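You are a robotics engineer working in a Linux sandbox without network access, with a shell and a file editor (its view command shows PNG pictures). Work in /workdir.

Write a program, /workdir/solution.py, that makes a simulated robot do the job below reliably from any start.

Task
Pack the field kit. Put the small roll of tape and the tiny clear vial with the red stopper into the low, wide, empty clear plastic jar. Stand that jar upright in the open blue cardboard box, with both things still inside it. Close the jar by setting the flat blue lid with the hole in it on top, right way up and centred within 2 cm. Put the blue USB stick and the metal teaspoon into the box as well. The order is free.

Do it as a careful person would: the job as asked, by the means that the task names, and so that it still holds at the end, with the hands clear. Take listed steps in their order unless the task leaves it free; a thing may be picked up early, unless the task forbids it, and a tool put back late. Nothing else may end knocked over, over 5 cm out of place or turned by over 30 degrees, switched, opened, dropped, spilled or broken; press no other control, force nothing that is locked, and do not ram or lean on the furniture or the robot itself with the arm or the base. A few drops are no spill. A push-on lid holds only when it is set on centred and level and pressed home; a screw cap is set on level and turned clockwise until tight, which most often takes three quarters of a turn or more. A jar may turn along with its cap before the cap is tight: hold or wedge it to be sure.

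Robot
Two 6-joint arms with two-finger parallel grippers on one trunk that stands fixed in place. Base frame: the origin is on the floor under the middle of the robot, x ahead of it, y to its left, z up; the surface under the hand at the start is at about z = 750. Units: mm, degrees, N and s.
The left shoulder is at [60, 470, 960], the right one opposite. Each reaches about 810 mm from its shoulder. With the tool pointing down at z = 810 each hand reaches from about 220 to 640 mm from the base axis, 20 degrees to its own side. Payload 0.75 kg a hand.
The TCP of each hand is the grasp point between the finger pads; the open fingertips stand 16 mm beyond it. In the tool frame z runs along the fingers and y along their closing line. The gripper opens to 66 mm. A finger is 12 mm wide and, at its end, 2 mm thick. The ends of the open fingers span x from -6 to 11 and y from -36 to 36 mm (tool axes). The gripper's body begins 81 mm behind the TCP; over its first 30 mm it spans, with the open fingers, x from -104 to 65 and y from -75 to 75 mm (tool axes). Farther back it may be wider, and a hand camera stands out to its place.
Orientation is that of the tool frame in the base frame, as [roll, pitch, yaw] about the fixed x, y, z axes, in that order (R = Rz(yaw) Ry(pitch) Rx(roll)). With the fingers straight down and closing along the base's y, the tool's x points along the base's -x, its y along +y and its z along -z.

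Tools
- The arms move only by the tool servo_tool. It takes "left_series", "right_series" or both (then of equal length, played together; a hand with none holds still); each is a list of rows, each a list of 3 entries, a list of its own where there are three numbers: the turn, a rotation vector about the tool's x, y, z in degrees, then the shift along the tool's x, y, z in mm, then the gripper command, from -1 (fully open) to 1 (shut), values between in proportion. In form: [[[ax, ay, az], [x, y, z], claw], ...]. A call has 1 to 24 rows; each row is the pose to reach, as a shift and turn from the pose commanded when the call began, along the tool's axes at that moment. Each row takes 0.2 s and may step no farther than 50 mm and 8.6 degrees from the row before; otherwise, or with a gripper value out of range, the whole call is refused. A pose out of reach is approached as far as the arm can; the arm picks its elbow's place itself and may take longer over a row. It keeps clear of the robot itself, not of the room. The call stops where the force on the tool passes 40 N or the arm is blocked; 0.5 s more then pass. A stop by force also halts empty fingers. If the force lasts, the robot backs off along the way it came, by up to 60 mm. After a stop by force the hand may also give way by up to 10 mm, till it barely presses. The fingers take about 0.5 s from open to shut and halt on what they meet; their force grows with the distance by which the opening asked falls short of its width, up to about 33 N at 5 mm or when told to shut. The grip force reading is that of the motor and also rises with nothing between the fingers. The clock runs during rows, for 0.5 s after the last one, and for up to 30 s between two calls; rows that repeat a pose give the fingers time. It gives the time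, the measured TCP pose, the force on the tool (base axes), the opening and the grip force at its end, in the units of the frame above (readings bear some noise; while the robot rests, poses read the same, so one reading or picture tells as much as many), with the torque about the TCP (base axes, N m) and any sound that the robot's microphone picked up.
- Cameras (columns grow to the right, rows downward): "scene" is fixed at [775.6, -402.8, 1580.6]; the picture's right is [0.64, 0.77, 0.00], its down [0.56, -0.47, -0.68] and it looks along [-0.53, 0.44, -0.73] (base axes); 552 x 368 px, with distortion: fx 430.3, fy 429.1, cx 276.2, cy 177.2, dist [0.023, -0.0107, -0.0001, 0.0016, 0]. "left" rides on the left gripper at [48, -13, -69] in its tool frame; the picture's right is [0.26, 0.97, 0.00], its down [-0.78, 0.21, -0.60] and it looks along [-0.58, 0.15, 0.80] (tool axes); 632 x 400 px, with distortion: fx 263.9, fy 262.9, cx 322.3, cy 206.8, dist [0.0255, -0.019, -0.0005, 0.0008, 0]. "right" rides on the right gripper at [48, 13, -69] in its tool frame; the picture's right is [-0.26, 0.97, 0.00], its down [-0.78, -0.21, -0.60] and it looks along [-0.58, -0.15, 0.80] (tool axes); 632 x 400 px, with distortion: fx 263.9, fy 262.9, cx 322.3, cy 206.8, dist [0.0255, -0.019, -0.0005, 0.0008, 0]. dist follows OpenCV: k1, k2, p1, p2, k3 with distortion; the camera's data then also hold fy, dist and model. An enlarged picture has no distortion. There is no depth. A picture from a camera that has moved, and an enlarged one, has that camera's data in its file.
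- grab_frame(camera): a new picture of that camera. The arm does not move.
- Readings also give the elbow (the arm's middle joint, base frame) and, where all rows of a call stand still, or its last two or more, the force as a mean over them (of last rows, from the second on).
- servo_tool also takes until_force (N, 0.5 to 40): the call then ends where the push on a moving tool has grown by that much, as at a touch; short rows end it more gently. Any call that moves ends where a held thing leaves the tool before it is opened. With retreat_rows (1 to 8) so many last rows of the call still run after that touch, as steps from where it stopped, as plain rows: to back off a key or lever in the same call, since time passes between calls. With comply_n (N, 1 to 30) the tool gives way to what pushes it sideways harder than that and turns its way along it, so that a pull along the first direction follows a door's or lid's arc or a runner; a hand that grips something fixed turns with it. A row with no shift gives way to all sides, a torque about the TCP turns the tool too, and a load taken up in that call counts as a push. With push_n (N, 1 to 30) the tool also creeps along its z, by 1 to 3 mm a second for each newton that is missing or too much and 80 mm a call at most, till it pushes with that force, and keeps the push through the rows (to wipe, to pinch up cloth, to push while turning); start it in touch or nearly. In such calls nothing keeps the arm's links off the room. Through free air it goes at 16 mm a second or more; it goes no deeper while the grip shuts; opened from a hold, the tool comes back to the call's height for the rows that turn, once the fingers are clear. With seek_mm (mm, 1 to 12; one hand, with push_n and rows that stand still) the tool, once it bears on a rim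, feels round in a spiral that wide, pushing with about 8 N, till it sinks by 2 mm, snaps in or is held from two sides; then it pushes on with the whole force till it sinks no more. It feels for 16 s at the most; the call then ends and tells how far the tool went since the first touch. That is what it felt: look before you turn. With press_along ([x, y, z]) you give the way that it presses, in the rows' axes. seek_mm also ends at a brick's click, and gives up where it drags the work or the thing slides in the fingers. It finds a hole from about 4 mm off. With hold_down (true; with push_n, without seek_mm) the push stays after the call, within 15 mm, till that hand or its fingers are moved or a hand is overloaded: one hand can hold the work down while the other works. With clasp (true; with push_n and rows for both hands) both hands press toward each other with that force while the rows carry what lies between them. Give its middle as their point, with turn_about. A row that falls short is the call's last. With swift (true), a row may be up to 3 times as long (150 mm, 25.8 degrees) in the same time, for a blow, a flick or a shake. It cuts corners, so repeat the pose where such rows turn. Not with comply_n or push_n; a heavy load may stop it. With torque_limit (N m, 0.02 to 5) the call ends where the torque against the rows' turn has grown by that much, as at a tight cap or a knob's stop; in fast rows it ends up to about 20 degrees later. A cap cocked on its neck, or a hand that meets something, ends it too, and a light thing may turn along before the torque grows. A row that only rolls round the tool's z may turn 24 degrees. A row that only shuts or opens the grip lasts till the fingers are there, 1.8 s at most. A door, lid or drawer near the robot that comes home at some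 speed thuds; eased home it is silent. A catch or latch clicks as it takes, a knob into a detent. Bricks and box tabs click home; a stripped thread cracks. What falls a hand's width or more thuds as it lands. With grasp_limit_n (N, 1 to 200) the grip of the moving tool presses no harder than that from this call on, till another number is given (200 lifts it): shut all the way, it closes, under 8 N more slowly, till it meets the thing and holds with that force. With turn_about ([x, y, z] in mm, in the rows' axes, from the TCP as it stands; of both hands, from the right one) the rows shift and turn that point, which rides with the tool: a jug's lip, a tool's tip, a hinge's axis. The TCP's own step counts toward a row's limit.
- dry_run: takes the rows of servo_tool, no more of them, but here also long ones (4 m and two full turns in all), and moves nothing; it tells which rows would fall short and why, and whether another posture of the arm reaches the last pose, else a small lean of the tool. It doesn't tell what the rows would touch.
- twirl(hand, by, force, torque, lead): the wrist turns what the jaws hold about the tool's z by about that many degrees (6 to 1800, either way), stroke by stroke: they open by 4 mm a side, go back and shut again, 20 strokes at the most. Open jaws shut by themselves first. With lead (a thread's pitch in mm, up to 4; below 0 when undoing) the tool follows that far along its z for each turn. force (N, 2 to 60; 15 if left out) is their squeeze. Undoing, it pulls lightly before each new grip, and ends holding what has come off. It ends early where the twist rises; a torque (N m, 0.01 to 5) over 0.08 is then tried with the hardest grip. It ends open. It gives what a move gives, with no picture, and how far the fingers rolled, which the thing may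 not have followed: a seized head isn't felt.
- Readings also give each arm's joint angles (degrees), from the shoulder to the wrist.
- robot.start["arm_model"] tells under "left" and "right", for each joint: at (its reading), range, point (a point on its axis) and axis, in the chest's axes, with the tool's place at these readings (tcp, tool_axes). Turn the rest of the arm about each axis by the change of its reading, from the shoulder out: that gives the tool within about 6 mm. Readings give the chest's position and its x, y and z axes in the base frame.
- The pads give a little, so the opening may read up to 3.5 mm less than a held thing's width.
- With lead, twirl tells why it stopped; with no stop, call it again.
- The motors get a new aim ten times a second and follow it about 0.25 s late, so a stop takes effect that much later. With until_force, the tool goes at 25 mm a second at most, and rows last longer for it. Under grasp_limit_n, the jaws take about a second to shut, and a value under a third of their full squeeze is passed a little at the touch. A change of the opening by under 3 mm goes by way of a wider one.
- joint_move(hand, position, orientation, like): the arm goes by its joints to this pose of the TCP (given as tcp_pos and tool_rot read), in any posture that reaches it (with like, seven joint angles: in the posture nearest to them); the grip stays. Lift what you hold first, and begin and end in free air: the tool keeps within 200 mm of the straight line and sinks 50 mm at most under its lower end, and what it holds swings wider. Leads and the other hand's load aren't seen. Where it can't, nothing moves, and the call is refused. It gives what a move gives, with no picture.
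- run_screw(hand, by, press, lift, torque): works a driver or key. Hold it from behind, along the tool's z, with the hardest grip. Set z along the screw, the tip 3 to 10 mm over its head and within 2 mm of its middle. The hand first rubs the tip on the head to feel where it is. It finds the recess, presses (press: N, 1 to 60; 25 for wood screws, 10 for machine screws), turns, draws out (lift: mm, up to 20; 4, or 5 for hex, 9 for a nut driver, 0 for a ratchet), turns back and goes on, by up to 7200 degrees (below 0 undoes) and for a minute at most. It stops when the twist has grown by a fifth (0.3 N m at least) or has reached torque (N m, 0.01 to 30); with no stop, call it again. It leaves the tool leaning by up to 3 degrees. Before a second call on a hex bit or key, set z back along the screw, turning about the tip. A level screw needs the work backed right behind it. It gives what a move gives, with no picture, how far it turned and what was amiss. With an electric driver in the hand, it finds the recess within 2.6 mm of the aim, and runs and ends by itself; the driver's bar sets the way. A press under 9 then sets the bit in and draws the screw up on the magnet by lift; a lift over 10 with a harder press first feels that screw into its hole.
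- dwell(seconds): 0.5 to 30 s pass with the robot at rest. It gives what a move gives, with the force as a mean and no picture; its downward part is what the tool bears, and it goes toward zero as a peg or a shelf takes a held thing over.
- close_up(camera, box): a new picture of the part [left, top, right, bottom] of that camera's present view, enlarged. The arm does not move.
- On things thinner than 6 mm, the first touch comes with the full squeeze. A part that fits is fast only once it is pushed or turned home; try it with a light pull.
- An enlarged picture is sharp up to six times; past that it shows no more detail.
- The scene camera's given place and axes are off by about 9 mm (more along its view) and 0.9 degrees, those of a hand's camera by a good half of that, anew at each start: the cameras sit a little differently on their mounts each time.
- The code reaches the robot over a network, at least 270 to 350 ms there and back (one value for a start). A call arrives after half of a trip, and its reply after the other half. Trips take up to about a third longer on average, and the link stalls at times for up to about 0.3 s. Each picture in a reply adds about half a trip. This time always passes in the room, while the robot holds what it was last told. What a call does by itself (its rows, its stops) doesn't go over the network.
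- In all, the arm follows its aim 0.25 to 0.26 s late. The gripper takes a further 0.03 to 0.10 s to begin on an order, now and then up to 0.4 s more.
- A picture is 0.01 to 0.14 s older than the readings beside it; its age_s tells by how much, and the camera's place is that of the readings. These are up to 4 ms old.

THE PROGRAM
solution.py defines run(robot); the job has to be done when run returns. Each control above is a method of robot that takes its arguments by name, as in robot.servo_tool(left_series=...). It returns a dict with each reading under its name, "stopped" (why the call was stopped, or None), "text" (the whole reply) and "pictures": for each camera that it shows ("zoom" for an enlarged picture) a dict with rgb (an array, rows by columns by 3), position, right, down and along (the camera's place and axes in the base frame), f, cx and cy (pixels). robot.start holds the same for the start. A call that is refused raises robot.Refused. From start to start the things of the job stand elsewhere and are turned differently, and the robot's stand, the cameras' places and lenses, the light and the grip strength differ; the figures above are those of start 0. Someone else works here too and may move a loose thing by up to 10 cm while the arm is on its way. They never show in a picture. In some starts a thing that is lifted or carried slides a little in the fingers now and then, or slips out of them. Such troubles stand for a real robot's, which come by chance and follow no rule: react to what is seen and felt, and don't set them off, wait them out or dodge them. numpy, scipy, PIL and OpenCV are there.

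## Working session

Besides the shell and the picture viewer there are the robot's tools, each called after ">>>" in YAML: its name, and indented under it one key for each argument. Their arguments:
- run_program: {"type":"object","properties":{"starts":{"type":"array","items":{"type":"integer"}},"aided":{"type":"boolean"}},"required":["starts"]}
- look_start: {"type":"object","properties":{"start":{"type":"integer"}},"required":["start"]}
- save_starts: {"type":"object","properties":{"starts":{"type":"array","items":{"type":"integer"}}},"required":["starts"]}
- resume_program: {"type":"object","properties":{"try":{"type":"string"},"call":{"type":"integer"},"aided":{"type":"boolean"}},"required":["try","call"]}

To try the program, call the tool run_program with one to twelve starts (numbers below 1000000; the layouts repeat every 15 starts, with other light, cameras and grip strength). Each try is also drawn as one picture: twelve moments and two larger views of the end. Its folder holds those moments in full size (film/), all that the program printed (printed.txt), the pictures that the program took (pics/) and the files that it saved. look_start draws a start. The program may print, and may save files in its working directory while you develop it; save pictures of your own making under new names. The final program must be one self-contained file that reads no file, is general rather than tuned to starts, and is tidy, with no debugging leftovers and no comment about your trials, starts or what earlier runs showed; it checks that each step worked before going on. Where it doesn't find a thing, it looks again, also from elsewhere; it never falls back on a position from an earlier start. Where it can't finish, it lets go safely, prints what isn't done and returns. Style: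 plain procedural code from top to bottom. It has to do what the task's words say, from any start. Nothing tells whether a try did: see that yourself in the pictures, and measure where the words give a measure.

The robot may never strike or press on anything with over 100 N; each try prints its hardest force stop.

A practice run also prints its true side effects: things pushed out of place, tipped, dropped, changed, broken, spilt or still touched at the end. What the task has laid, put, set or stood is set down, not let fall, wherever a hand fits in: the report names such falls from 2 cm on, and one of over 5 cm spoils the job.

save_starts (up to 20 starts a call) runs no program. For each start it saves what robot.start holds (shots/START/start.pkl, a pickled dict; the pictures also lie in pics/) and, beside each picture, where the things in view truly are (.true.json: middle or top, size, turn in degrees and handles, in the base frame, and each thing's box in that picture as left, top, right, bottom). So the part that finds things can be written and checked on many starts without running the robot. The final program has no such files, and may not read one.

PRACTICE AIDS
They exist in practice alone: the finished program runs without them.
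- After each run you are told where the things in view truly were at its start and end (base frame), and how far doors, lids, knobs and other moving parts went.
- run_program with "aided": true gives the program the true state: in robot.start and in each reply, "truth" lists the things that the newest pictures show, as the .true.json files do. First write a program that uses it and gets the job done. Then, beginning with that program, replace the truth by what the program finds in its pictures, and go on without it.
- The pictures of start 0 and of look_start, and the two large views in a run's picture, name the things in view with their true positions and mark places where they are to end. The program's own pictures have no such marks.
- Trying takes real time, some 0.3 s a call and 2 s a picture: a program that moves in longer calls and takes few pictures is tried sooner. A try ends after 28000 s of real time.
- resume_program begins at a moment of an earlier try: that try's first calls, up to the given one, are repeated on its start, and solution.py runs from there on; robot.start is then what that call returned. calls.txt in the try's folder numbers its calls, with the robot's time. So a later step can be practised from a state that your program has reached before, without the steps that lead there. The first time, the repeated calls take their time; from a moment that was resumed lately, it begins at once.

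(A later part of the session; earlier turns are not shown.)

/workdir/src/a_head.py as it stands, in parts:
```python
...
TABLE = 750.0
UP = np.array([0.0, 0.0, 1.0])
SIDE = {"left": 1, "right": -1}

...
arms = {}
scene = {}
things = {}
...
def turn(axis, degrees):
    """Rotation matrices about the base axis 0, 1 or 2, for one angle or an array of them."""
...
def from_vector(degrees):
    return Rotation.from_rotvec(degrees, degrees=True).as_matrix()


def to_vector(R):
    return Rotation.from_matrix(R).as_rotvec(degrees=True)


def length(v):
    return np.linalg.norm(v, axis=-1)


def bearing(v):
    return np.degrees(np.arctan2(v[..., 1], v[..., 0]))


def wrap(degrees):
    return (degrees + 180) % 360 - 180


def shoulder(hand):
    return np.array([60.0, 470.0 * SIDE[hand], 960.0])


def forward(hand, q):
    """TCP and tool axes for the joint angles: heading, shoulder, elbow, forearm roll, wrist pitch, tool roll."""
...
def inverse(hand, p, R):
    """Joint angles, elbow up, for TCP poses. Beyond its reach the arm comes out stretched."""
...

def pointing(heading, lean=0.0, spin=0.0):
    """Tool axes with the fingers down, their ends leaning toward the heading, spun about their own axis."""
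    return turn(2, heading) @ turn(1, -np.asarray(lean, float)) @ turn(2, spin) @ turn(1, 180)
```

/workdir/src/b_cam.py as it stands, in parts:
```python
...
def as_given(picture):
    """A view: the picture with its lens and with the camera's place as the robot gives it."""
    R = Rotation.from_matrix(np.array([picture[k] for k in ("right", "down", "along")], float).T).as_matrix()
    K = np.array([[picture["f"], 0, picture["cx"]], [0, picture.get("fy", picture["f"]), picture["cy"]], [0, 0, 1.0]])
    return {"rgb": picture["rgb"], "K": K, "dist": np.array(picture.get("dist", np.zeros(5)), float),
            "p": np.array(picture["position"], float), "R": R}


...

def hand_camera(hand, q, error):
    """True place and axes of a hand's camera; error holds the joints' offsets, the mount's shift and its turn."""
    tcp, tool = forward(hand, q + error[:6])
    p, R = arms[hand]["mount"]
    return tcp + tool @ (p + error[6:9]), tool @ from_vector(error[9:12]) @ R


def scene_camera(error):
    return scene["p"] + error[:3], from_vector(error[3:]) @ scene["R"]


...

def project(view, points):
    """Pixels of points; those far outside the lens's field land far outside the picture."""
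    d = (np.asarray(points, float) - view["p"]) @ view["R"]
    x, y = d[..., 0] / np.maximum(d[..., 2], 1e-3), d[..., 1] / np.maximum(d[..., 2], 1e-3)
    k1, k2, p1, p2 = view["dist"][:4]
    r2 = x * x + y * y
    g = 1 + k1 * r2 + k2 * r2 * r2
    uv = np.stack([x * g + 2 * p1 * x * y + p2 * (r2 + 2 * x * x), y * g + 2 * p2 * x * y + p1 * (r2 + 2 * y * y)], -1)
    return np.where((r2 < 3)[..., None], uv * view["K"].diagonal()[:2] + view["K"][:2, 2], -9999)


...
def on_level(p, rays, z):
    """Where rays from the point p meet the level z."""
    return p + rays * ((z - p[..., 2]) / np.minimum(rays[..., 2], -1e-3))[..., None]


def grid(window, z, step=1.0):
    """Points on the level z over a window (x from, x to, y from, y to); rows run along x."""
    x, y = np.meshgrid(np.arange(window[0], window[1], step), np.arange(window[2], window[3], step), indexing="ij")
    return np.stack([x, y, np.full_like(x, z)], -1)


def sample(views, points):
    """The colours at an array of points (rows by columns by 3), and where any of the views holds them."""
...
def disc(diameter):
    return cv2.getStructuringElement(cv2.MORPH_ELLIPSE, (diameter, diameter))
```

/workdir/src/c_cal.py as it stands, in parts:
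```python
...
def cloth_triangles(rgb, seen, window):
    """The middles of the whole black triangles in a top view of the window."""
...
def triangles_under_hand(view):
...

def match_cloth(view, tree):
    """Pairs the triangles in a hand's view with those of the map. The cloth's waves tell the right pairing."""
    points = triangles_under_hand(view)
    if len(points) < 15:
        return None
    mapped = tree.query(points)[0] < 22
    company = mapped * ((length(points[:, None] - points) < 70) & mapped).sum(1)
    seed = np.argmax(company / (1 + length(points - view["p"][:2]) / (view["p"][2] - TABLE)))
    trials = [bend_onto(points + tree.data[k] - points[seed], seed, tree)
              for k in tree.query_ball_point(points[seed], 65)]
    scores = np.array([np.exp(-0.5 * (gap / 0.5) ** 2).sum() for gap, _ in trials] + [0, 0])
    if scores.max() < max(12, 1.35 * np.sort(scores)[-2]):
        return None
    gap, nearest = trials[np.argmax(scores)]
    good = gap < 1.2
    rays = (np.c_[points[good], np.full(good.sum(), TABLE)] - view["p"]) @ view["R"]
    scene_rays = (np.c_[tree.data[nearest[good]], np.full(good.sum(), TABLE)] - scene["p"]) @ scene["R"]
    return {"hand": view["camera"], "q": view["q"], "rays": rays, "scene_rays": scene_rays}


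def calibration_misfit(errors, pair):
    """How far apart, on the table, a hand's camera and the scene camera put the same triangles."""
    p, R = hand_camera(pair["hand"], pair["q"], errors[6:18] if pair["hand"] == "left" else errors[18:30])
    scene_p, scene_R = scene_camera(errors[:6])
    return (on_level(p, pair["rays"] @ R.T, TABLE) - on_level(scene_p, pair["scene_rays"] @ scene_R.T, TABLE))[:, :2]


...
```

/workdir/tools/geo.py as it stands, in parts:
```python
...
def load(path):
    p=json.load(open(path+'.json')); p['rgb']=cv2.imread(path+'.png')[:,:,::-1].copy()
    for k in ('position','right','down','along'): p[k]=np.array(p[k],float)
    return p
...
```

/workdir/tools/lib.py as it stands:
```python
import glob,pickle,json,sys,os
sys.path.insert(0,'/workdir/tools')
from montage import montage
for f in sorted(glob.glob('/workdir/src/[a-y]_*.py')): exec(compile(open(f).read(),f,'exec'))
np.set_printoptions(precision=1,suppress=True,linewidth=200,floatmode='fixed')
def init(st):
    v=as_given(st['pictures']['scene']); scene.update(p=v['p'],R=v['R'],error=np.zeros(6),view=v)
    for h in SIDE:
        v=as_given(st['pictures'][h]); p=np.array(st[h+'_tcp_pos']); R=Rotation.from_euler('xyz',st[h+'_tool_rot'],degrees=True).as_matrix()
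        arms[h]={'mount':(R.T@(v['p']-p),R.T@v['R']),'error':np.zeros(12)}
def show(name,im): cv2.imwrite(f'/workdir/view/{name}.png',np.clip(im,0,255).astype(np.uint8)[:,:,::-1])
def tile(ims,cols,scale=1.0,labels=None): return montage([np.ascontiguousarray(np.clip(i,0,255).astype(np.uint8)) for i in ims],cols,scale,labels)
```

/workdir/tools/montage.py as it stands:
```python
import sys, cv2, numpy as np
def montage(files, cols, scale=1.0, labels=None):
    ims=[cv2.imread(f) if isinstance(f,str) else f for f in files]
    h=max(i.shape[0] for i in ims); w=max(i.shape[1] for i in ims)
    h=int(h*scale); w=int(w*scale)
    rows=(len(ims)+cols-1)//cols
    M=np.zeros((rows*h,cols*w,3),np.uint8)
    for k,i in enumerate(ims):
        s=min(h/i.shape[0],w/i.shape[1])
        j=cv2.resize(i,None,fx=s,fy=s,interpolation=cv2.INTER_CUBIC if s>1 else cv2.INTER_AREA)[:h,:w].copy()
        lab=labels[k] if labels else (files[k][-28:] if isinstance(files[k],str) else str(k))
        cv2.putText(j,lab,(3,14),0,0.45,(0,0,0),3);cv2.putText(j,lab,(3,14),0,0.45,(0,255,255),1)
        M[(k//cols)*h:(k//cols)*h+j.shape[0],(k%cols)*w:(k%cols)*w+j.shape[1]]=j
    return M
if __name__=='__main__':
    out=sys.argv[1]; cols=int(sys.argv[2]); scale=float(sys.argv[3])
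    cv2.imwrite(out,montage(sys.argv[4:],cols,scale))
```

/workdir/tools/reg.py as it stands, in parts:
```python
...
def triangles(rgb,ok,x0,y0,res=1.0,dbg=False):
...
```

```bash
cd /workdir; cat > tools/t7.py <<'EOF'
from lib import *
s=8
st=pickle.load(open(f'shots/{s}/start.pkl','rb')); init(st)
L=pickle.load(open(f'runs/003_start{s}/log.pkl','rb'))
H=[(kw['camera'],r['pictures'][kw['camera']]) for name,tag,kw,cmd,r in L if name=='grab_frame' and tag=='pose']
for h,e in (('left',[-2.2,1.7,-4.7,-.1,0,0]),('right',[3.4,-4.0,4.2,.2,-.3,.1])):
    P=[p for hh,p in H if hh==h]; mx=np.max([p['rgb'].mean(2) for p in P],0); v=as_given(P[0]); mp,mR=arms[h]['mount']
    cp=mp+e[:3]; cR=from_vector(e[3:])@mR
    m=cv2.morphologyEx((mx<95).astype(np.uint8),cv2.MORPH_OPEN,disc(3)); n,lab,stt,ce=cv2.connectedComponentsWithStats(m)
    planes=[]
    for k in np.argsort(-stt[1:,4])[:2]+1:
        c=max(cv2.findContours((lab==k).astype(np.uint8),0,1)[0],key=len); poly=cv2.approxPolyDP(c,1.2,True)[:,0].astype(float)
        r=np.c_[cv2.undistortPoints(poly[:,None],v['K'],v['dist'])[:,0],np.ones(len(poly))]@cR.T
        sg=np.sign(np.median(r[:,1])); X=cp+r*((33*sg-cp[1])/r[:,1])[:,None]
        print(h,sg); 
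        for a,b in zip(poly,X): print('   ',a,b)
        i=np.argmax(X[:,2]+0.25*X[:,0]); j=[(i+1)%len(X),i-1]; j=j[np.argmax(X[j,0]-X[j,2])]
        nrm=np.cross(r[i],r[j])*[1,sg,1]; planes.append(nrm/length(nrm))
    d=np.cross(*planes); print('outer dir',(d/d[2]*-100))
EOF
python3 tools/t7.py
```

```text
left -1.0
    [231.0 120.0] [  8.3 -33.0  15.0]
    [220.0 119.0] [ 12.9 -33.0   2.5]
    [ 21.0 126.0] [ 31.4 -33.0 -53.1]
    [  0.0 129.0] [ 31.8 -33.0 -54.8]
    [  0.0 219.0] [ 25.1 -33.0 -57.9]
    [ 89.0 224.0] [ 17.5 -33.0 -49.8]
    [118.0 207.0] [ 16.0 -33.0 -44.4]
    [123.0 207.0] [ 15.3 -33.0 -43.5]
    [ 60.0 258.0] [ 16.7 -33.0 -54.7]
    [ 37.0 282.0] [ 16.6 -33.0 -57.8]
    [ 19.0 306.0] [ 16.0 -33.0 -60.2]
    [ 13.0 301.0] [ 17.1 -33.0 -60.4]
    [  0.0 282.0] [ 19.9 -33.0 -60.4]
    [  0.0 399.0] [  9.2 -33.0 -66.2]
    [ 83.0 399.0] [ -7.9 -33.0 -60.6]
    [ 92.0 390.0] [ -9.1 -33.0 -59.0]
    [109.0 364.0] [ -9.7 -33.0 -54.9]
    [146.0 295.0] [ -7.9 -33.0 -42.8]
    [226.0 154.0] [ -2.6 -33.0  10.8]
    [231.0 140.0] [  0.3 -33.0  16.6]
left 1.0
    [410.0 165.0] [ 8.3 33.0 14.5]
    [399.0 184.0] [-0.9 33.0 15.4]
    [399.0 189.0] [-2.0 33.0 13.3]
    [442.0 399.0] [-15.9  33.0 -52.7]
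    [631.0 399.0] [ 19.6  33.0 -64.0]
    [631.0 266.0] [ 30.2  33.0 -52.6]
    [593.0 260.0] [ 27.6  33.0 -49.3]
    [534.0 228.0] [ 24.7  33.0 -39.4]
outer dir [  58.5 -126.5 -100.0]
right 1.0
    [433.0 142.0] [ 9.4 33.0 13.3]
    [431.0 144.0] [ 7.8 33.0 15.3]
    [431.0 169.0] [-1.9 33.0 15.8]
    [539.0 360.0] [ -8.6  33.0 -43.5]
    [538.0 361.0] [ -9.2  33.0 -43.5]
    [544.0 369.0] [ -8.7  33.0 -45.0]
    [543.0 371.0] [ -9.5  33.0 -45.0]
    [549.0 378.0] [ -8.8  33.0 -46.4]
    [559.0 398.0] [ -9.5  33.0 -49.3]
    [631.0 399.0] [  8.2  33.0 -55.0]
    [631.0 314.0] [ 17.8  33.0 -50.0]
    [608.0 291.0] [ 17.7  33.0 -47.0]
    [610.0 290.0] [ 18.0  33.0 -47.1]
    [616.0 294.0] [ 18.3  33.0 -47.8]
    [631.0 297.0] [ 19.6  33.0 -49.1]
    [631.0 171.0] [ 31.7  33.0 -43.5]
    [539.0 156.0] [ 27.1  33.0 -31.5]
right -1.0
    [244.0 188.0] [  7.2 -33.0  16.2]
    [240.0 187.0] [  9.2 -33.0  13.9]
    [ 76.0 289.0] [ 29.2 -33.0 -42.6]
    [ 52.0 306.0] [ 30.1 -33.0 -45.9]
    [ 32.0 315.0] [ 31.3 -33.0 -47.9]
    [  0.0 321.0] [ 33.5 -33.0 -50.0]
    [  0.0 399.0] [ 28.1 -33.0 -56.1]
    [ 47.0 399.0] [ 23.3 -33.0 -54.3]
    [127.0 360.0] [ 15.5 -33.0 -46.4]
    [136.0 351.0] [ 14.8 -33.0 -44.7]
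    [193.0 280.0] [ 10.2 -33.0 -27.0]
    [195.0 282.0] [  9.4 -33.0 -27.0]
    [172.0 326.0] [ 10.0 -33.0 -37.8]
    [168.0 330.0] [ 10.4 -33.0 -38.8]
    [167.0 335.0] [ 10.1 -33.0 -39.7]
    [151.0 365.0] [ 10.5 -33.0 -45.1]
    [140.0 399.0] [  9.5 -33.0 -49.9]
    [220.0 399.0] [-13.0 -33.0 -43.1]
    [253.0 213.0] [ -2.4 -33.0  13.1]
    [253.0 206.0] [ -1.0 -33.0  15.8]
outer dir [ 102.9   27.2 -100.0]
```

```bash
cd /workdir; python3 - <<'EOF'
s=open('src/b_cam.py').read()
old=s[s.index('def hand_camera'):s.index('def scene_camera')]
new='''def hand_camera(hand, q, error):
    """True place and axes of a hand's camera at the joint readings q."""
    tcp, tool = true_tool(hand, q, error)
    p, R = arms[hand]["mount"]
    return tcp + tool @ (p + error[11:14]), tool @ from_vector(error[14:17]) @ R


'''
s=s.replace(old,new)
s=s.replace('''def project(view, points):''','''def photo(robot, camera):
    return corrected(camera, robot.grab_frame(camera=camera)["pictures"][camera])


def enlarged(robot, camera, box):
    return corrected(camera, robot.close_up(camera=camera, box=[int(v) for v in box])["pictures"]["zoom"])


def scene_tiles(robot):
    """Threefold enlargements of all parts of the scene picture that show the work area."""
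    height, width = scene["view"]["rgb"].shape[:2]
    uv = project(scene["view"], grid(WORK_AREA, TABLE, 20))
    boxes = [[width * i // 3, height * j // 3, width * (i + 1) // 3, height * (j + 1) // 3]
             for j in range(3) for i in range(3)]
    return [enlarged(robot, "scene", b) for b in boxes if np.all((uv > b[:2]) & (uv < b[2:]), -1).sum() > 3]


def project(view, points):''')
open('src/b_cam.py','w').write(s)
s=open('src/a_head.py').read()
s=s.replace('''def pointing(heading''','''def true_tool(hand, q, error):
    """The true TCP and tool axes at the joint readings q.

    error holds the offsets of the six joints, the shift (3) and tilt (2) of the arm's foot, and the shift (3) and
    turn (3) of the camera on its mount.
    """
    tcp, tool = forward(hand, q + error[:6])
    tilt = from_vector([error[9], error[10], 0])
    return shoulder(hand) + error[6:9] + (tcp - shoulder(hand)) @ tilt.T, tilt @ tool


def joints_for(hand, p, R):
    """The joint readings at which the tool is truly at these poses."""
    error = arms[hand]["error"]
    tilt = from_vector([error[9], error[10], 0])
    return inverse(hand, (p - shoulder(hand) - error[6:9]) @ tilt + shoulder(hand), tilt.T @ R) - error[:6]


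def within_reach(q):
    return np.all((q > [-120, -60, 30, -80, 14, -168]) & (q < [120, 66, 168, 80, 118, 168]), -1)


def pointing(heading''')
s=s.replace('''UP = np''','''WORK_AREA = (150, 780, -560, 560)
UP = np''')
open('src/a_head.py','w').write(s)
s=open('src/c_cal.py').read()
s=s[:s.index('def calibration_misfit')]
s+='''def fingertips_in_camera(hand, views):
    """Where the middle between the open fingertips lies in the camera's axes, from their outline in the views."""
    whites = [view["rgb"].mean(2) / np.percentile(view["rgb"].mean(2), 85) for view in views]
    backdrop = cv2.GaussianBlur(np.minimum(np.max(whites, 0), 0.8).astype(np.float32), (0, 0), 0.8)
    corners = np.array([[-3.8, 2], [-1.7, 16], [8, 16], [12.9, 2]])
    rim, outward = [], []
    for a, b in zip(corners, corners[1:]):
        normal = np.array([a[1] - b[1], 0, b[0] - a[0]]) / length(b - a)
        for x, z in np.linspace(a, b, 12)[1:-1]:
            rim += [[x, -33, z], [x, 33, z]]
            outward += [normal, normal]
    rim, outward = np.array(rim), np.array(outward)
    error, (p, R) = arms[hand]["error"], arms[hand]["mount"]
    lens = dict(views[0], p=p + error[11:14], R=from_vector(error[14:17]) @ R)
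    for step in (1.0, 0.25):
        shifts = np.stack(np.meshgrid(*[np.arange(-8, 9) * step] * 3), -1).reshape(-1, 1, 3)
        contrast = 0
        for sign in (1, -1):
            uv = project(lens, rim - shifts + sign * (0.3 + step) * outward).astype(np.float32)
            contrast = contrast + sign * cv2.remap(backdrop, uv[..., 0], uv[..., 1], cv2.INTER_LINEAR).mean(1)
        lens["p"] = lens["p"] + shifts[np.argmax(contrast), 0]
    return (TIP - lens["p"]) @ lens["R"] if contrast.max() > 0.2 else None


def split_errors(errors):
    return {"scene": errors[:6], "left": errors[6:23], "right": errors[23:]}


def cloth_misfit(errors, pair):
    """How far apart, on the table, a hand's camera and the scene camera put the same triangles."""
    p, R = hand_camera(pair["hand"], pair["q"], errors[pair["hand"]])
    scene_p, scene_R = scene_camera(errors["scene"])
    return (on_level(p, pair["rays"] @ R.T, TABLE) - on_level(scene_p, pair["scene_rays"] @ scene_R.T, TABLE))[:, :2]


def fit_calibration():
    """Fits the errors of both arms and all cameras to the paired triangles and the fingertips seen so far."""
    usual = np.array([8, 8, 8, 0.7, 0.7, 0.7] + [1, 1, 1, 2.5, 2.5, 2.5, 1, 1, 1, 0.3, 0.3, 4, 4, 4, 0.3, 0.3, 0.3] * 2)

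    def residuals(vector):
        errors = split_errors(vector)
        parts = [vector / usual / 3]
        for pair in scene["pairs"]:
            nearness = np.minimum(1, (pair["rays"][:, 2:] / 250) ** -2)
            parts.append((2 * nearness * cloth_misfit(errors, pair)).ravel())
        for hand, arm in arms.items():
            if arm["tips"] is not None:
                (p, R), error = arm["mount"], errors[hand]
                parts += [p + error[11:14] + from_vector(error[14:17]) @ R @ arm["tips"] - TIP] * 8
        return np.concatenate(parts)

    start = np.r_[scene["error"], arms["left"]["error"], arms["right"]["error"]]
    errors = split_errors(least_squares(residuals, start, loss="soft_l1", x_scale=usual, max_nfev=40).x)
    scene["error"], arms["left"]["error"], arms["right"]["error"] = errors["scene"], errors["left"], errors["right"]
    scene["view"]["p"], scene["view"]["R"] = scene_camera(scene["error"])
    misfits = [np.median(length(cloth_misfit(errors, pair))) for pair in scene["pairs"]]
    if misfits and max(misfits) > 2:
        del scene["pairs"][int(np.argmax(misfits))]
        fit_calibration()


'''
s=s.replace('''def match_cloth(view, tree):''','''def match_cloth(view):''').replace('''    points = triangles_under_hand(view)
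    if len(points) < 15:
        return None
''','''    points = triangles_under_hand(view)
    if len(points) < 15:
        return None
    p, R = scene_camera(scene["error"])
    tree = cKDTree(on_level(p, scene["triangles"] @ R.T, TABLE)[:, :2])
''').replace('''    scene_rays = (np.c_[tree.data[nearest[good]], np.full(good.sum(), TABLE)] - scene["p"]) @ scene["R"]
    return {"hand": view["camera"], "q": view["q"], "rays": rays, "scene_rays": scene_rays}''','''    return {"hand": view["camera"], "q": view["q"], "rays": rays, "scene_rays": scene["triangles"][nearest[good]]}''')
s+='''def map_cloth(robot):
    """Keeps the scene camera's rays to the cloth's triangles."""
    window = (130, 900, -750, 800)
    middles = cloth_triangles(*sample(scene_tiles(robot), grid(window, TABLE)), window)
    scene["triangles"] = (np.c_[middles, np.full(len(middles), TABLE)] - scene["p"]) @ scene["R"]


def calibrate(robot, hand):
    """Looks at the cloth from varied postures, and from spare ones too where few of the pictures can be paired."""
    postures = [(290, 330, 900, 0, 0), (280, 330, 860, 0, -70), (330, 220, 860, 0, 70), (330, 110, 880, 15, -20),
                (340, -10, 890, 25, 140), (460, 200, 880, 10, 155), (420, 260, 900, -15, -140),
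                (330, 300, 930, -15, -30), (380, 120, 920, 5, -110), (300, 180, 930, 0, 20), (420, 330, 900, 0, -90)]
    views, paired = [], 0
    for x, y, z, lean, spin in postures:
        p = np.array([x, y * SIDE[hand], z], float)
        move(robot, hand, p, pointing(bearing(p - shoulder(hand)), lean, spin * SIDE[hand]))
        views.append(photo(robot, hand))
        pair = match_cloth(views[-1])
        if pair:
            scene["pairs"].append(pair)
            paired += 1
        if paired >= 6 and len(views) >= 7:
            break
    fit_calibration()
    arms[hand]["tips"] = fingertips_in_camera(hand, views)
    fit_calibration()
    return sum(pair["hand"] == hand for pair in scene["pairs"]) >= 3


'''
open('src/d_cal.py','w').write(s)
s=open('src/a_head.py').read()
s=s.replace('''SIDE = {''','''TIP = np.array([3.0, 0.0, 16.0])  # the middle between the fingertips' ends, in the tool frame
SIDE = {''')
open('src/a_head.py','w').write(s)
EOF
rm src/c_cal.py
cat > src/c_move.py <<'EOF'
# ---------------------------------------------------------------- moving the soft arms

def note(reply):
    """Keeps the readings of a reply."""
    for hand, arm in arms.items():
        arm["read"] = (np.array(reply[hand + "_tcp_pos"], float),
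                       Rotation.from_euler("xyz", reply[hand + "_tool_rot"], degrees=True).as_matrix())
        arm["q"] = inverse(hand, *arm["read"])
        arm["width"] = reply[hand + "_grip_width"]


def where(hand):
    return true_tool(hand, arms[hand]["q"], arms[hand]["error"])


def go_by_joints(robot, hand, p, R):
    """An absolute command, after which the commanded pose is known again."""
    angles = Rotation.from_matrix(R).as_euler("xyz", degrees=True)
    note(robot.joint_move(hand=hand, position=[float(v) for v in p], orientation=[float(v) for v in angles]))
    arms[hand].update(command=inverse(hand, p, R), lost=False)


def play(robot, hand, commands, **options):
    """Sends joint commands as rows of tool poses. False if the arm was stopped."""
    arm = arms[hand]
    for first in range(0, len(commands), 24):
        p0, R0 = forward(hand, arm["command"])
        ps, Rs = forward(hand, commands[first:first + 24])
        rows = [[to_vector(R0.T @ R).tolist(), ((p - p0) @ R0).tolist(), arm["claw"]] for p, R in zip(ps, Rs)]
        reply = robot.servo_tool(**{hand + "_series": rows}, **options)
        note(reply)
        arm["command"] = commands[first:first + 24][-1]
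        if reply["stopped"]:
            arm.update(command=arm["q"] - arm["lag"].mean(0), lost=True)
            return False
    return True


def straight_path(hand, p, R, speed):
    """Joint readings, one set for each row, along a straight line on which a held thing stays level."""
    p0, R0 = where(hand)
    change = joints_for(hand, p, R) - arms[hand]["q"]
    rough_yaw = change[0] - change[5]
    twist = R @ R0.T
    yaw = rough_yaw + wrap(np.degrees(np.arctan2(twist[1, 0] - twist[0, 1], twist[0, 0] + twist[1, 1])) - rough_yaw)
    tilt = to_vector(turn(2, -yaw) @ twist)
    rows = int(max(2, np.ceil(1.5 * max(length(p - p0) / speed, np.hypot(yaw, length(tilt)) / min(6, speed / 3)))))
    t = np.linspace(0, 1, rows + 1)[1:]
    t = t * t * (3 - 2 * t)
    return joints_for(hand, p0 + t[:, None] * (p - p0), turn(2, yaw * t) @ from_vector(t[:, None] * tilt) @ R0)


def follow(robot, hand, path, touching):
    """Leads each joint by the lag that its friction causes, and ends with the commands that keep it at rest."""
    arm = arms[hand]
    resting = arm["lag"].mean(0)
    lag, way, last, commands = arm["q"] - arm["command"], np.zeros(6), arm["q"], []
    for q in path:
        moving = np.abs(q - last) > 0.04
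        way = np.where(moving, np.sign(q - last), way)
        last = np.where(moving, q, last)
        wanted = np.where(way > 0, arm["lag"][0], np.where(way < 0, arm["lag"][1], lag))
        lag = lag + np.clip(wanted - lag, -1.2, 1.2)
        commands.append(q - lag)
    commands += [path[-1] - wanted] * 3 + [path[-1] - resting]
    moved = np.abs(path[-1] - path[max(0, len(path) - 6)]) + np.abs(path[-1] - arm["q"]) / 4 > 0.3
    if not play(robot, hand, np.array(commands)):
        return False
    short = arm["q"] - path[-1]
    if not touching and np.abs(short).max() < 1.2:
        arm["lag"] += 0.4 * short * moved * [way > 0, way < 0]
    return True


def move(robot, hand, p, R=None, speed=35.0, within=None, touching=False):
    """Takes the tool truly to a pose, at up to speed mm a row. Returns how far it ends from there."""
    R = where(hand)[1] if R is None else R
    for _ in range(4):
        if not follow(robot, hand, straight_path(hand, p, R, speed), touching):
            break
        if within is None or length(where(hand)[0] - p) < within:
            break
    return length(where(hand)[0] - p)


def set_fingers(robot, hand, opening, **options):
    """Opens or shuts the fingers where they are. Returns the opening that they read."""
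    arms[hand]["claw"] = float(np.clip(1 - opening / 33, -1, 1))
    play(robot, hand, np.array([arms[hand]["command"]] * 5), **options)
    return arms[hand]["width"]


def parking_pose(hand):
    return np.array([230.0, 470.0 * SIDE[hand], 960.0]), pointing(0.0)


EOF
cat > src/y_begin.py <<'EOF'
def begin(robot):
    """Takes in the start, parks both arms and maps the cloth."""
    view = as_given(robot.start["pictures"]["scene"])
    scene.update(view=view, p=view["p"], R=view["R"], error=np.zeros(6), pairs=[])
    for hand in SIDE:
        lag = np.array([[-0.17, 0.1, -0.17, -0.1, -0.25, -0.2], [0.17, 2.2, 0.8, 0.1, 0.35, 0.2]])
        arms[hand] = {"error": np.zeros(17), "tips": None, "lag": lag, "claw": -1.0}
    note(robot.start)
    for hand, arm in arms.items():
        view, (p, R) = as_given(robot.start["pictures"][hand]), arm["read"]
        arm["mount"] = (view["p"] - p) @ R, R.T @ view["R"]
    for hand in SIDE:
        go_by_joints(robot, hand, *parking_pose(hand))
    note(robot.dwell(seconds=1.0))
    map_cloth(robot)


EOF
cat > tools/dbg_tail.py <<'EOF'

# ================= development only =================
import pickle as _pickle, time as _time, copy as _copy
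_LOG=[]; _VIEWS=[]; _TRUTH={}; _ROBOT=[None]
def _wrap_views():
    global corrected
    inner=corrected
    def logged(camera,picture):
        v=inner(camera,picture)
        import inspect
        st=[f.function for f in inspect.stack()[1:7]]
        _VIEWS.append(dict(v,n=len(_VIEWS),stack=st,truth=_copy.deepcopy(_TRUTH),tools={h:(where(h),arms[h]['width']) for h in arms},things=_copy.deepcopy(things),time=_TRUTH.get('_t')))
        return v
    corrected=logged
class _Spy:
    def __init__(s,r): s.r=r; s.start=r.start; s.Refused=r.Refused; s.calls=0; s._t(r.start)
    def _t(s,rep):
        if 'time_s' in rep: _TRUTH['_t']=rep['time_s']
        for t in rep.get('truth',[]) or []: _TRUTH[t['name']]=dict(t,at=s.calls)
    def __getattr__(s,n):
        f=getattr(s.r,n)
        def g(**kw):
            rep=f(**kw); s.calls+=1; s._t(rep)
            if rep.get('stopped'): print('   !! stopped',s.calls,n,rep['stopped'])
            for k in rep:
                if 'sound' in k or 'short' in k or 'hear' in k: print('   !!',s.calls,k,rep[k])
            _LOG.append((n,{k:v for k,v in kw.items() if 'series' not in k},rep.get('text')))
            return rep
        return g
_run=run
def run(robot):
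    np.set_printoptions(precision=1,suppress=True,linewidth=200,floatmode='fixed')
    _wrap_views(); spy=_Spy(robot); _ROBOT[0]=spy
    try: _run(spy)
    finally:
        for v in _VIEWS: v['rgb']=cv2.imencode('.png',v['rgb'])[1]
        _pickle.dump(dict(views=_VIEWS,log=_LOG,arms=arms,scene=scene,things=things),open('log.pkl','wb'))
EOF
cat > tools/exp3.py <<'EOF'
def run(robot):
    begin(robot)
    inner=globals()['follow']
    def fol(robot,hand,path,touching):
        r=inner(robot,hand,path,touching); p=true_tool(hand,path[-1],arms[hand]['error'])[0]
        print('   move',hand,len(path),p,'err',where(hand)[0]-p,'dq',(arms[hand]['q']-path[-1]).round(2).tolist()); return r
    globals()['follow']=fol
    for hand in ('right','left'):
        print(hand,calibrate(robot,hand),[len(p['rays']) for p in scene['pairs']],arms[hand]['tips'],arms[hand]['error'],scene['error'])
        move(robot,hand,*parking_pose(hand))
    E=dict(scene=scene['error'],left=arms['left']['error'],right=arms['right']['error'])
    print(np.array([np.median(length(cloth_misfit(E,p))) for p in scene['pairs']]))
    hand='left'; tip=np.array([380,230,850.])
    d=scene['view']['p']-tip; b=bearing(d); el=np.degrees(np.arctan2(d[2],np.hypot(d[0],d[1])))
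    for yaw,lean in ((b,25),(b+90,0),(b+180,-25)):
        R=pointing(yaw,lean); p=tip-R@TIP
        if not within_reach(joints_for(hand,p,R)): print('skip',yaw,joints_for(hand,p,R)); continue
        move(robot,hand,p,R,within=0.7)
        u,v=project(scene['view'],tip-R[:,2]*35)
        enlarged(robot,'scene',[u-55,v-37,u+55,v+37])
    for z in (800,860,830,840,835,832,870):
        p=np.array([380,230,z]); move(robot,hand,p,pointing(-30.),speed=15,within=0.7)
    print(arms[hand]['lag'].round(2).tolist())
EOF
cat > tools/build.sh <<'EOF'
#!/bin/bash
cd /workdir
case "$1" in
 final) cat src/[a-z]_*.py > solution.py;;
 dev) cat src/[a-z]_*.py tools/dbg_tail.py $2 > solution.py;;
 *) cat src/[a-y]_*.py $1 tools/dbg_tail.py > solution.py;;
esac
python3 -m py_compile solution.py && wc -l solution.py
EOF
chmod +x tools/build.sh; tools/build.sh tools/exp3.py
python3 - <<'EOF'
s=open('/workdir/tools/lib.py').read()
s=s[:s.index('def init')]+'''def load(run):
    d=pickle.load(open(glob.glob(f'/workdir/runs/{run}/log.pkl')[0],'rb'))
    for v in d['views']: v['rgb']=cv2.imdecode(v['rgb'],1)
    arms.clear(); arms.update(d['arms']); scene.clear(); scene.update(d['scene']); things.clear(); things.update(d['things'])
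    return d
def recal(v):
    if v['camera']=='scene': v['p'],v['R']=scene_camera(scene['error'])
    else: v['p'],v['R']=hand_camera(v['camera'],v['q'],arms[v['camera']]['error'])
    return v
'''+s[s.index('def show'):]
open('/workdir/tools/lib.py','w').write(s)
EOF
cd tools; python3 - <<'EOF'
from lib import *
for hand in SIDE:
  arms[hand]={'error':np.zeros(17)}
  for x, y, z, lean, spin in [(290, 330, 900, 0, 0), (280, 330, 860, 0, -70), (330, 220, 860, 0, 70), (330, 110, 880, 15, -20),(340, -10, 890, 25, 140), (460, 200, 880, 10, 155), (420, 260, 900, -15, -140),(330, 300, 930, -15, -30), (380, 120, 920, 5, -110), (300, 180, 930, 0, 20), (420, 330, 900, 0, -90)]:
    p = np.array([x, y * SIDE[hand], z], float); R=pointing(bearing(p - shoulder(hand)), lean, spin * SIDE[hand]); q=joints_for(hand,p,R)
    if hand=='left': print(q,within_reach(q),length(forward(hand,q)[0]-p).round(3))
EOF
```

```text
546 solution.py
[-31.3  -7.8 131.2   0.0  56.6  -0.0] True 0.0
[-32.5  -3.8 136.4  -0.0  47.3  70.0] True 0.0
[-42.8  13.2 113.3   0.0  53.5 -70.0] True 0.0
[-53.1  16.5 105.1  -0.0  43.4  20.0] True 0.0
[ -59.7   28.9   85.2    0.0   40.9 -140.0] True 0.0
[ -34.0   24.3   91.7    0.0   54.0 -155.0] True 0.0
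[-30.3  26.7  84.3  -0.0  84.0 140.0] True 0.0
[-32.2   7.5 107.4  -0.0  80.1  30.0] True 0.0
[-47.6  22.9  85.4  -0.0  66.8 110.0] True 0.0
[-50.4   8.0 105.4   0.0  66.7 -20.0] True 0.0
[-21.3  12.1 105.9  -0.0  62.0  90.0] True 0.0
```

>>> run_program:
  starts: [0,3]
  aided: true

```text
start 0: the program ran to its end; ended at 267 s after 96 calls; force stops 0; side effects: none; picture: runs/004_start0/film.png
truly, at the start (base frame, mm): tape roll middle [248.0, 276.0, 759.0], turned 101.0 degrees; collecting jar middle [615.0, 232.0, 778.0], turned -90.0 degrees; small vial middle [535.0, 196.0, 757.0], turned 0.0 degrees; kit box inside top [323.0, -43.0, 752.0], turned 174.0 degrees; jar lid middle [345.0, 117.0, 757.0], turned -82.0 degrees; usb stick middle [425.0, 70.0, 754.0], turned -107.0 degrees; open kit box middle [323.0, -43.0, 776.0], turned 174.0 degrees; teaspoon middle [282.0, -271.0, 757.0], turned -101.0 degrees; vial stopper middle [535.0, 221.0, 758.0], turned 0.0 degrees; porcelain sand sachet middle [575.0, 310.0, 758.0]; foam disc middle [583.0, 36.0, 767.0], turned 83.0 degrees; filter tube middle [598.0, 34.0, 769.0], turned 83.0 degrees; quartz sand sachet middle [591.0, 99.0, 759.0]
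truly, at the end (base frame, mm): tape roll middle [248.0, 276.0, 759.0], turned 101.0 degrees; collecting jar middle [615.0, 232.0, 778.0], turned -90.0 degrees; kit box inside top [323.0, -43.0, 752.0], turned 174.0 degrees; jar lid middle [345.0, 117.0, 757.0], turned -82.0 degrees; usb stick middle [425.0, 70.0, 754.0], turned -107.0 degrees; open kit box middle [323.0, -43.0, 776.0], turned 174.0 degrees; teaspoon middle [282.0, -271.0, 757.0], turned -101.0 degrees; vial stopper middle [535.0, 221.0, 758.0], turned 0.0 degrees; porcelain sand sachet middle [575.0, 310.0, 758.0]; quartz sand sachet middle [591.0, 99.0, 759.0]; funnel middle [637.0, 148.0, 772.0], turned -90.0 degrees; foam disc middle [583.0, 36.0, 767.0], turned 83.0 degrees; filter tube middle [598.0, 34.0, 769.0], turned 83.0 degrees; cutting mat middle [659.0, 185.0, 751.0], turned -90.0 degrees; filter pad middle [593.0, 34.0, 764.0], turned 84.0 degrees; filter tube middle [663.0, 85.0, 769.0], turned -39.0 degrees
truly, parts that move: salt jar clasp turns from 0 (shut) to 155 (open) degrees: 155 at the start, 155 to 155 on the way, 155 at the end; salt jar lid turns from 0 (shut) to 203 (open) degrees: 203.2 at the start, 203.2 to 203.2 on the way, 203.2 at the end
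38.0 863.2] err [0.7 0.1 1.0] dq [0.02, -0.11, -0.07, 0.21, 0.0, -0.23]
   move left 2 [374.9 238.0 863.2] err [0.0 0.8 0.0] dq [0.12, 0.0, -0.08, 0.25, 0.29, -0.17]
   move left 47 [380.0 230.0 800.0] err [-0.7  0.0 -1.9] dq [-0.03, 0.25, 0.06, -0.06, -0.14, 0.16]
   move left 2 [380.0 230.0 800.0] err [ 1.0  0.1 -1.0] dq [0.05, 0.22, -0.13, 0.12, -0.11, -0.08]
   move left 2 [380.0 230.0 800.0] err [-1.2  0.8 -1.5] dq [-0.02, 0.23, -0.02, 0.02, 0.25, -0.1]
   move left 2 [380.0 230.0 800.0] err [-0.6  0.1 -1.3] dq [-0.03, 0.18, 0.02, -0.06, -0.04, 0.16]
   move left 7 [380.0 230.0 860.0] err [-0.1  0.8 -2.4] dq [0.15, 0.35, -0.01, -0.17, -0.02, 0.31]
   move left 2 [380.0 230.0 860.0] err [-0.0 -0.3 -1.3] dq [-0.08, 0.23, -0.08, 0.1, -0.01, -0.07]
   move left 2 [380.0 230.0 860.0] err [-0.1  0.6 -1.1] dq [0.02, 0.18, -0.04, 0.08, 0.11, 0.03]
   move left 2 [380.0 230.0 860.0] err [ 0.1  0.0 -0.7] dq [0.01, 0.1, 0.01, -0.0, -0.06, 0.07]
   move left 3 [380.0 230.0 830.0] err [ 0.7 -0.5  0.8] dq [0.05, -0.01, -0.19, -0.11, 0.13, 0.03]
   move left 2 [380.0 230.0 830.0] err [-0.3  0.2 -0.2] dq [0.05, -0.01, 0.06, -0.14, -0.01, 0.15]
   move left 2 [380.0 230.0 840.0] err [-0.5  0.2 -2.0] dq [-0.07, 0.28, -0.0, 0.12, -0.02, -0.07]
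   move left 2 [380.0 230.0 840.0] err [-0.3  0.3 -1.4] dq [0.0, 0.17, 0.04, 0.01, -0.06, 0.06]
   move left 2 [380.0 230.0 840.0] err [ 0.2 -0.4 -0.2] dq [0.01, 0.15, -0.21, -0.1, 0.19, 0.13]
   move left 2 [380.0 230.0 835.0] err [0.3 0.2 1.2] dq [0.07, -0.2, 0.05, -0.07, -0.0, 0.3]
   move left 2 [380.0 230.0 835.0] err [ 0.4  0.1 -1.2] dq [0.09, 0.25, -0.13, -0.13, 0.03, 0.46]
   move left 2 [380.0 230.0 835.0] err [ 0.1  0.4 -0.7] dq [-0.05, 0.15, -0.08, 0.25, 0.1, -0.21]
   move left 2 [380.0 230.0 835.0] err [-0.0  0.4  0.3] dq [0.03, -0.1, 0.09, 0.03, -0.04, -0.1]
   move left 2 [380.0 230.0 832.0] err [-1.3  1.1 -0.5] dq [-0.03, -0.12, 0.31, 0.1, -0.03, -0.09]
   move left 2 [380.0 230.0 832.0] err [-0.6  0.5 -0.1] dq [-0.05, -0.08, 0.15, 0.12, -0.01, -0.13]
   move left 2 [380.0 230.0 832.0] err [-0.1 -0.1  0.1] dq [-0.03, -0.04, 0.03, 0.02, -0.05, -0.04]
   move left 4 [380.0 230.0 870.0] err [-0.8  0.2 -1.1] dq [-0.05, 0.12, 0.06, 0.0, 0.05, -0.14]
   move left 2 [380.0 230.0 870.0] err [ 1.0 -0.4  1.6] dq [-0.01, -0.25, 0.03, 0.13, -0.24, 0.04]
   move left 2 [380.0 230.0 870.0] err [0.1 0.2 0.2] dq [0.05, -0.06, 0.05, -0.06, -0.06, 0.3]
[[-0.17, 0.07, -0.19, -0.07, -0.21, 0.06], [0.13, 2.31, 0.62, 0.14, 0.34, -0.0]]

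start 3: the program ran to its end; ended at 224 s after 76 calls; force stops 0; side effects: none; picture: runs/004_start3/film.png
truly, at the start (base frame, mm): tape roll middle [257.0, 348.0, 759.0], turned -74.0 degrees; collecting jar middle [615.0, 232.0, 778.0], turned -90.0 degrees; small vial middle [535.0, 196.0, 757.0], turned 0.0 degrees; kit box inside top [408.0, 16.0, 752.0], turned 87.0 degrees; jar lid middle [279.0, 107.0, 757.0], turned -9.0 degrees; usb stick middle [422.0, 232.0, 754.0], turned 173.0 degrees; open kit box middle [408.0, 16.0, 776.0], turned 87.0 degrees; teaspoon middle [298.0, -177.0, 757.0], turned -31.0 degrees; foam disc middle [583.0, 36.0, 767.0], turned 83.0 degrees; filter tube middle [598.0, 34.0, 769.0], turned 83.0 degrees; filter pad middle [593.0, 34.0, 764.0], turned 84.0 degrees; quartz sand sachet middle [591.0, 99.0, 759.0]; filter tube middle [649.0, 27.0, 769.0], turned 83.0 degrees; enamel dish middle [650.0, -53.0, 756.0], turned -90.0 degrees; vial stopper middle [535.0, 221.0, 758.0], turned 0.0 degrees; funnel middle [637.0, 148.0, 772.0], turned -90.0 degrees
truly, at the end (base frame, mm): tape roll middle [257.0, 348.0, 759.0], turned -74.0 degrees; collecting jar middle [615.0, 232.0, 778.0], turned -90.0 degrees; small vial middle [535.0, 196.0, 757.0], turned 0.0 degrees; kit box inside top [408.0, 16.0, 752.0], turned 87.0 degrees; jar lid middle [279.0, 107.0, 757.0], turned -9.0 degrees; usb stick middle [422.0, 232.0, 754.0], turned 173.0 degrees; open kit box middle [408.0, 16.0, 776.0], turned 87.0 degrees; teaspoon middle [298.0, -177.0, 757.0], turned -31.0 degrees; vial stopper middle [535.0, 221.0, 758.0], turned 0.0 degrees; porcelain sand sachet middle [575.0, 310.0, 758.0]; quartz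 sand sachet middle [591.0, 99.0, 759.0]; funnel middle [637.0, 148.0, 772.0], turned -90.0 degrees; foam disc middle [583.0, 36.0, 767.0], turned 83.0 degrees; cutting mat middle [659.0, 185.0, 751.0], turned -90.0 degrees; filter tube middle [598.0, 34.0, 769.0], turned 83.0 degrees; filter pad middle [593.0, 34.0, 764.0], turned 84.0 degrees
dq [-0.12, 0.0, 0.06, 0.38, 0.27, -0.53]
   move left 40 [340.0 -10.0 890.0] err [-0.3  1.0 -3.6] dq [-0.04, 0.29, 0.13, 0.26, -0.02, -0.25]
   move left 11 [460.0 200.0 880.0] err [-1.0 -0.1 -1.4] dq [-0.12, 0.12, 0.06, 0.12, 0.07, -0.32]
   move left 73 [420.0 260.0 900.0] err [ 0.4 -0.6 -3.0] dq [-0.08, 0.32, 0.07, 0.08, -0.4, 0.12]
left True [39, 51, 19, 25, 64, 29, 62, 53, 41, 13, 18, 62, 57] [  2.3 -11.5  99.8] [ 1.2  0.2  0.4 -5.1 -0.6 -3.0 -0.1  3.8  1.6 -0.4 -0.1  3.0 -1.6 -2.5  0.7  0.6 -0.0] [17.1  3.3 12.5 -0.2  0.6  0.4]
   move left 42 [230.0 470.0 960.0] err [-1.1  0.2  3.9] dq [0.08, -1.42, 0.05, -0.02, 0.22, 0.27]
[0.2 0.3 0.3 0.2 0.3 0.3 0.2 0.2 0.2 0.4 0.2 0.2 0.2]
   move left 16 [377.8 226.6 865.8] err [-2.1 -0.6  1.8] dq [-0.16, -0.35, 0.1, -0.38, 0.25, 0.12]
   move left 2 [377.8 226.6 865.8] err [-0.7 -1.5 -0.6] dq [-0.1, 0.13, -0.16, -0.29, -0.01, 0.12]
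   move left 2 [377.8 226.6 865.8] err [-0.5 -0.1 -0.2] dq [0.03, -0.11, 0.16, -0.19, -0.22, -0.02]
skip 147.63154975454574 [-38.6  17.7 105.0   5.5  57.6 177.8]
   move left 47 [374.9 222.0 863.2] err [-0.3  0.0  0.5] dq [-0.0, -0.23, 0.22, -0.01, -0.23, 0.09]
   move left 29 [380.0 230.0 800.0] err [ 0.6 -0.0 -0.1] dq [0.12, 0.04, -0.04, -0.2, -0.09, 0.4]
   move left 7 [380.0 230.0 860.0] err [1.1 0.8 0.7] dq [0.13, -0.02, -0.12, 0.13, 0.11, 0.19]
   move left 2 [380.0 230.0 860.0] err [-0.1  0.4 -0.5] dq [0.07, -0.02, 0.13, -0.09, -0.15, 0.24]
   move left 3 [380.0 230.0 830.0] err [-0.6 -0.2  0.3] dq [-0.01, -0.16, 0.2, -0.14, -0.19, 0.03]
   move left 2 [380.0 230.0 840.0] err [ 0.6  0.0 -0.2] dq [-0.03, 0.09, -0.1, 0.23, -0.01, -0.19]
   move left 2 [380.0 230.0 835.0] err [-0.5  0.2 -1.5] dq [0.01, 0.12, 0.16, -0.07, -0.23, 0.06]
   move left 2 [380.0 230.0 835.0] err [ 0.5 -0.4  1.0] dq [0.03, -0.09, -0.08, -0.09, 0.03, 0.01]
   move left 2 [380.0 230.0 835.0] err [0.2 0.1 0.1] dq [0.02, 0.03, -0.09, 0.03, 0.12, 0.04]
   move left 2 [380.0 230.0 832.0] err [-0.6  0.9 -0.2] dq [-0.03, -0.04, 0.1, 0.19, 0.11, -0.14]
   move left 2 [380.0 230.0 832.0] err [ 0.3 -0.1 -0.1] dq [-0.03, -0.11, 0.23, 0.11, -0.46, 0.05]
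   move left 4 [380.0 230.0 870.0] err [0.1 0.6 1.5] dq [0.2, -0.38, 0.26, -0.29, -0.2, 0.09]
   move left 2 [380.0 230.0 870.0] err [ 0.7 -0.6  1.3] dq [-0.03, -0.04, -0.24, 0.04, 0.19, -0.18]
   move left 2 [380.0 230.0 870.0] err [-0.1  0.5  0.3] dq [0.04, -0.05, -0.0, 0.03, 0.16, -0.12]
[[-0.22, 0.09, 0.1, -0.2, -0.23, -0.22], [0.1, 2.11, 0.78, 0.3, 0.08, 0.18]]
```

```bash
cd /workdir; grep -h -e True -e False runs/004_start*/printed.txt; cat > tools/t8.py <<'EOF'
from lib import *
ims=[]
for run in ('004_start0','004_start3'):
    d=load(run)
    for v in d['views']:
        if v['camera']=='scene' and 'scene_tiles' not in v['stack']:
            (p,R),w=v['tools']['left']; im=np.clip(v['rgb']*1.0,0,255); im=(255*(im/255)**0.6).astype(np.uint8).copy()
            for s in (-1,1):
                for z in (16,6,-4,-14,-24,-34,-44):
                    k=16-z
                    pts=np.array([[-1.7-0.15*k,s*33,z],[8+0.3*k,s*33,z],[8+0.3*k,s*(35+0.45*k),z],[-1.7-0.15*k,s*(35+0.45*k),z]])
                    uv=project(v,p+pts@R.T); cv2.polylines(im,[(uv*16).astype(np.int32)],True,(255,255,0),1,cv2.LINE_AA,4)
            ims.append(im)
print(len(ims))
show('a',tile(ims[:4],2,1.5))
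EOF
cd tools; python3 t8.py
```

```text
right True [58, 38, 34, 25, 35, 61, 54] [ -5.8 -15.0  90.8] [ 0.2 -0.6 -0.0  0.0  1.6 -0.4 -0.0 -0.1 -0.4 -0.1  0.5 -5.2  4.2  3.0  0.2  0.1 -0.2] [ 0.6  6.5 -6.0 -0.2  0.2 -0.7]
left True [58, 38, 34, 25, 35, 61, 54, 95, 42, 68, 19, 40, 108, 68] [  0.9 -13.7  92.0] [-1.0  0.3  0.1  2.1 -0.1  1.2 -0.2 -0.8  0.3  0.2 -0.3 -2.3  0.9  3.9  0.4 -0.0  0.0] [ 2.4  1.6 -7.7 -0.2  0.3 -1.2]
right True [39, 51, 19, 25, 64, 29] [ -1.9 -17.4  82.4] [ -0.4  -0.3   0.3   1.6   1.2   1.5  -0.1  -0.1   1.9   0.0   0.2 -11.2  -1.7   9.3  -0.1  -0.2  -0.2] [ 9.4 10.5 12.1 -0.2  0.6  0.8]
left True [39, 51, 19, 25, 64, 29, 62, 53, 41, 13, 18, 62, 57] [  2.3 -11.5  99.8] [ 1.2  0.2  0.4 -5.1 -0.6 -3.0 -0.1  3.8  1.6 -0.4 -0.1  3.0 -1.6 -2.5  0.7  0.6 -0.0] [17.1  3.3 12.5 -0.2  0.6  0.4]
5
```

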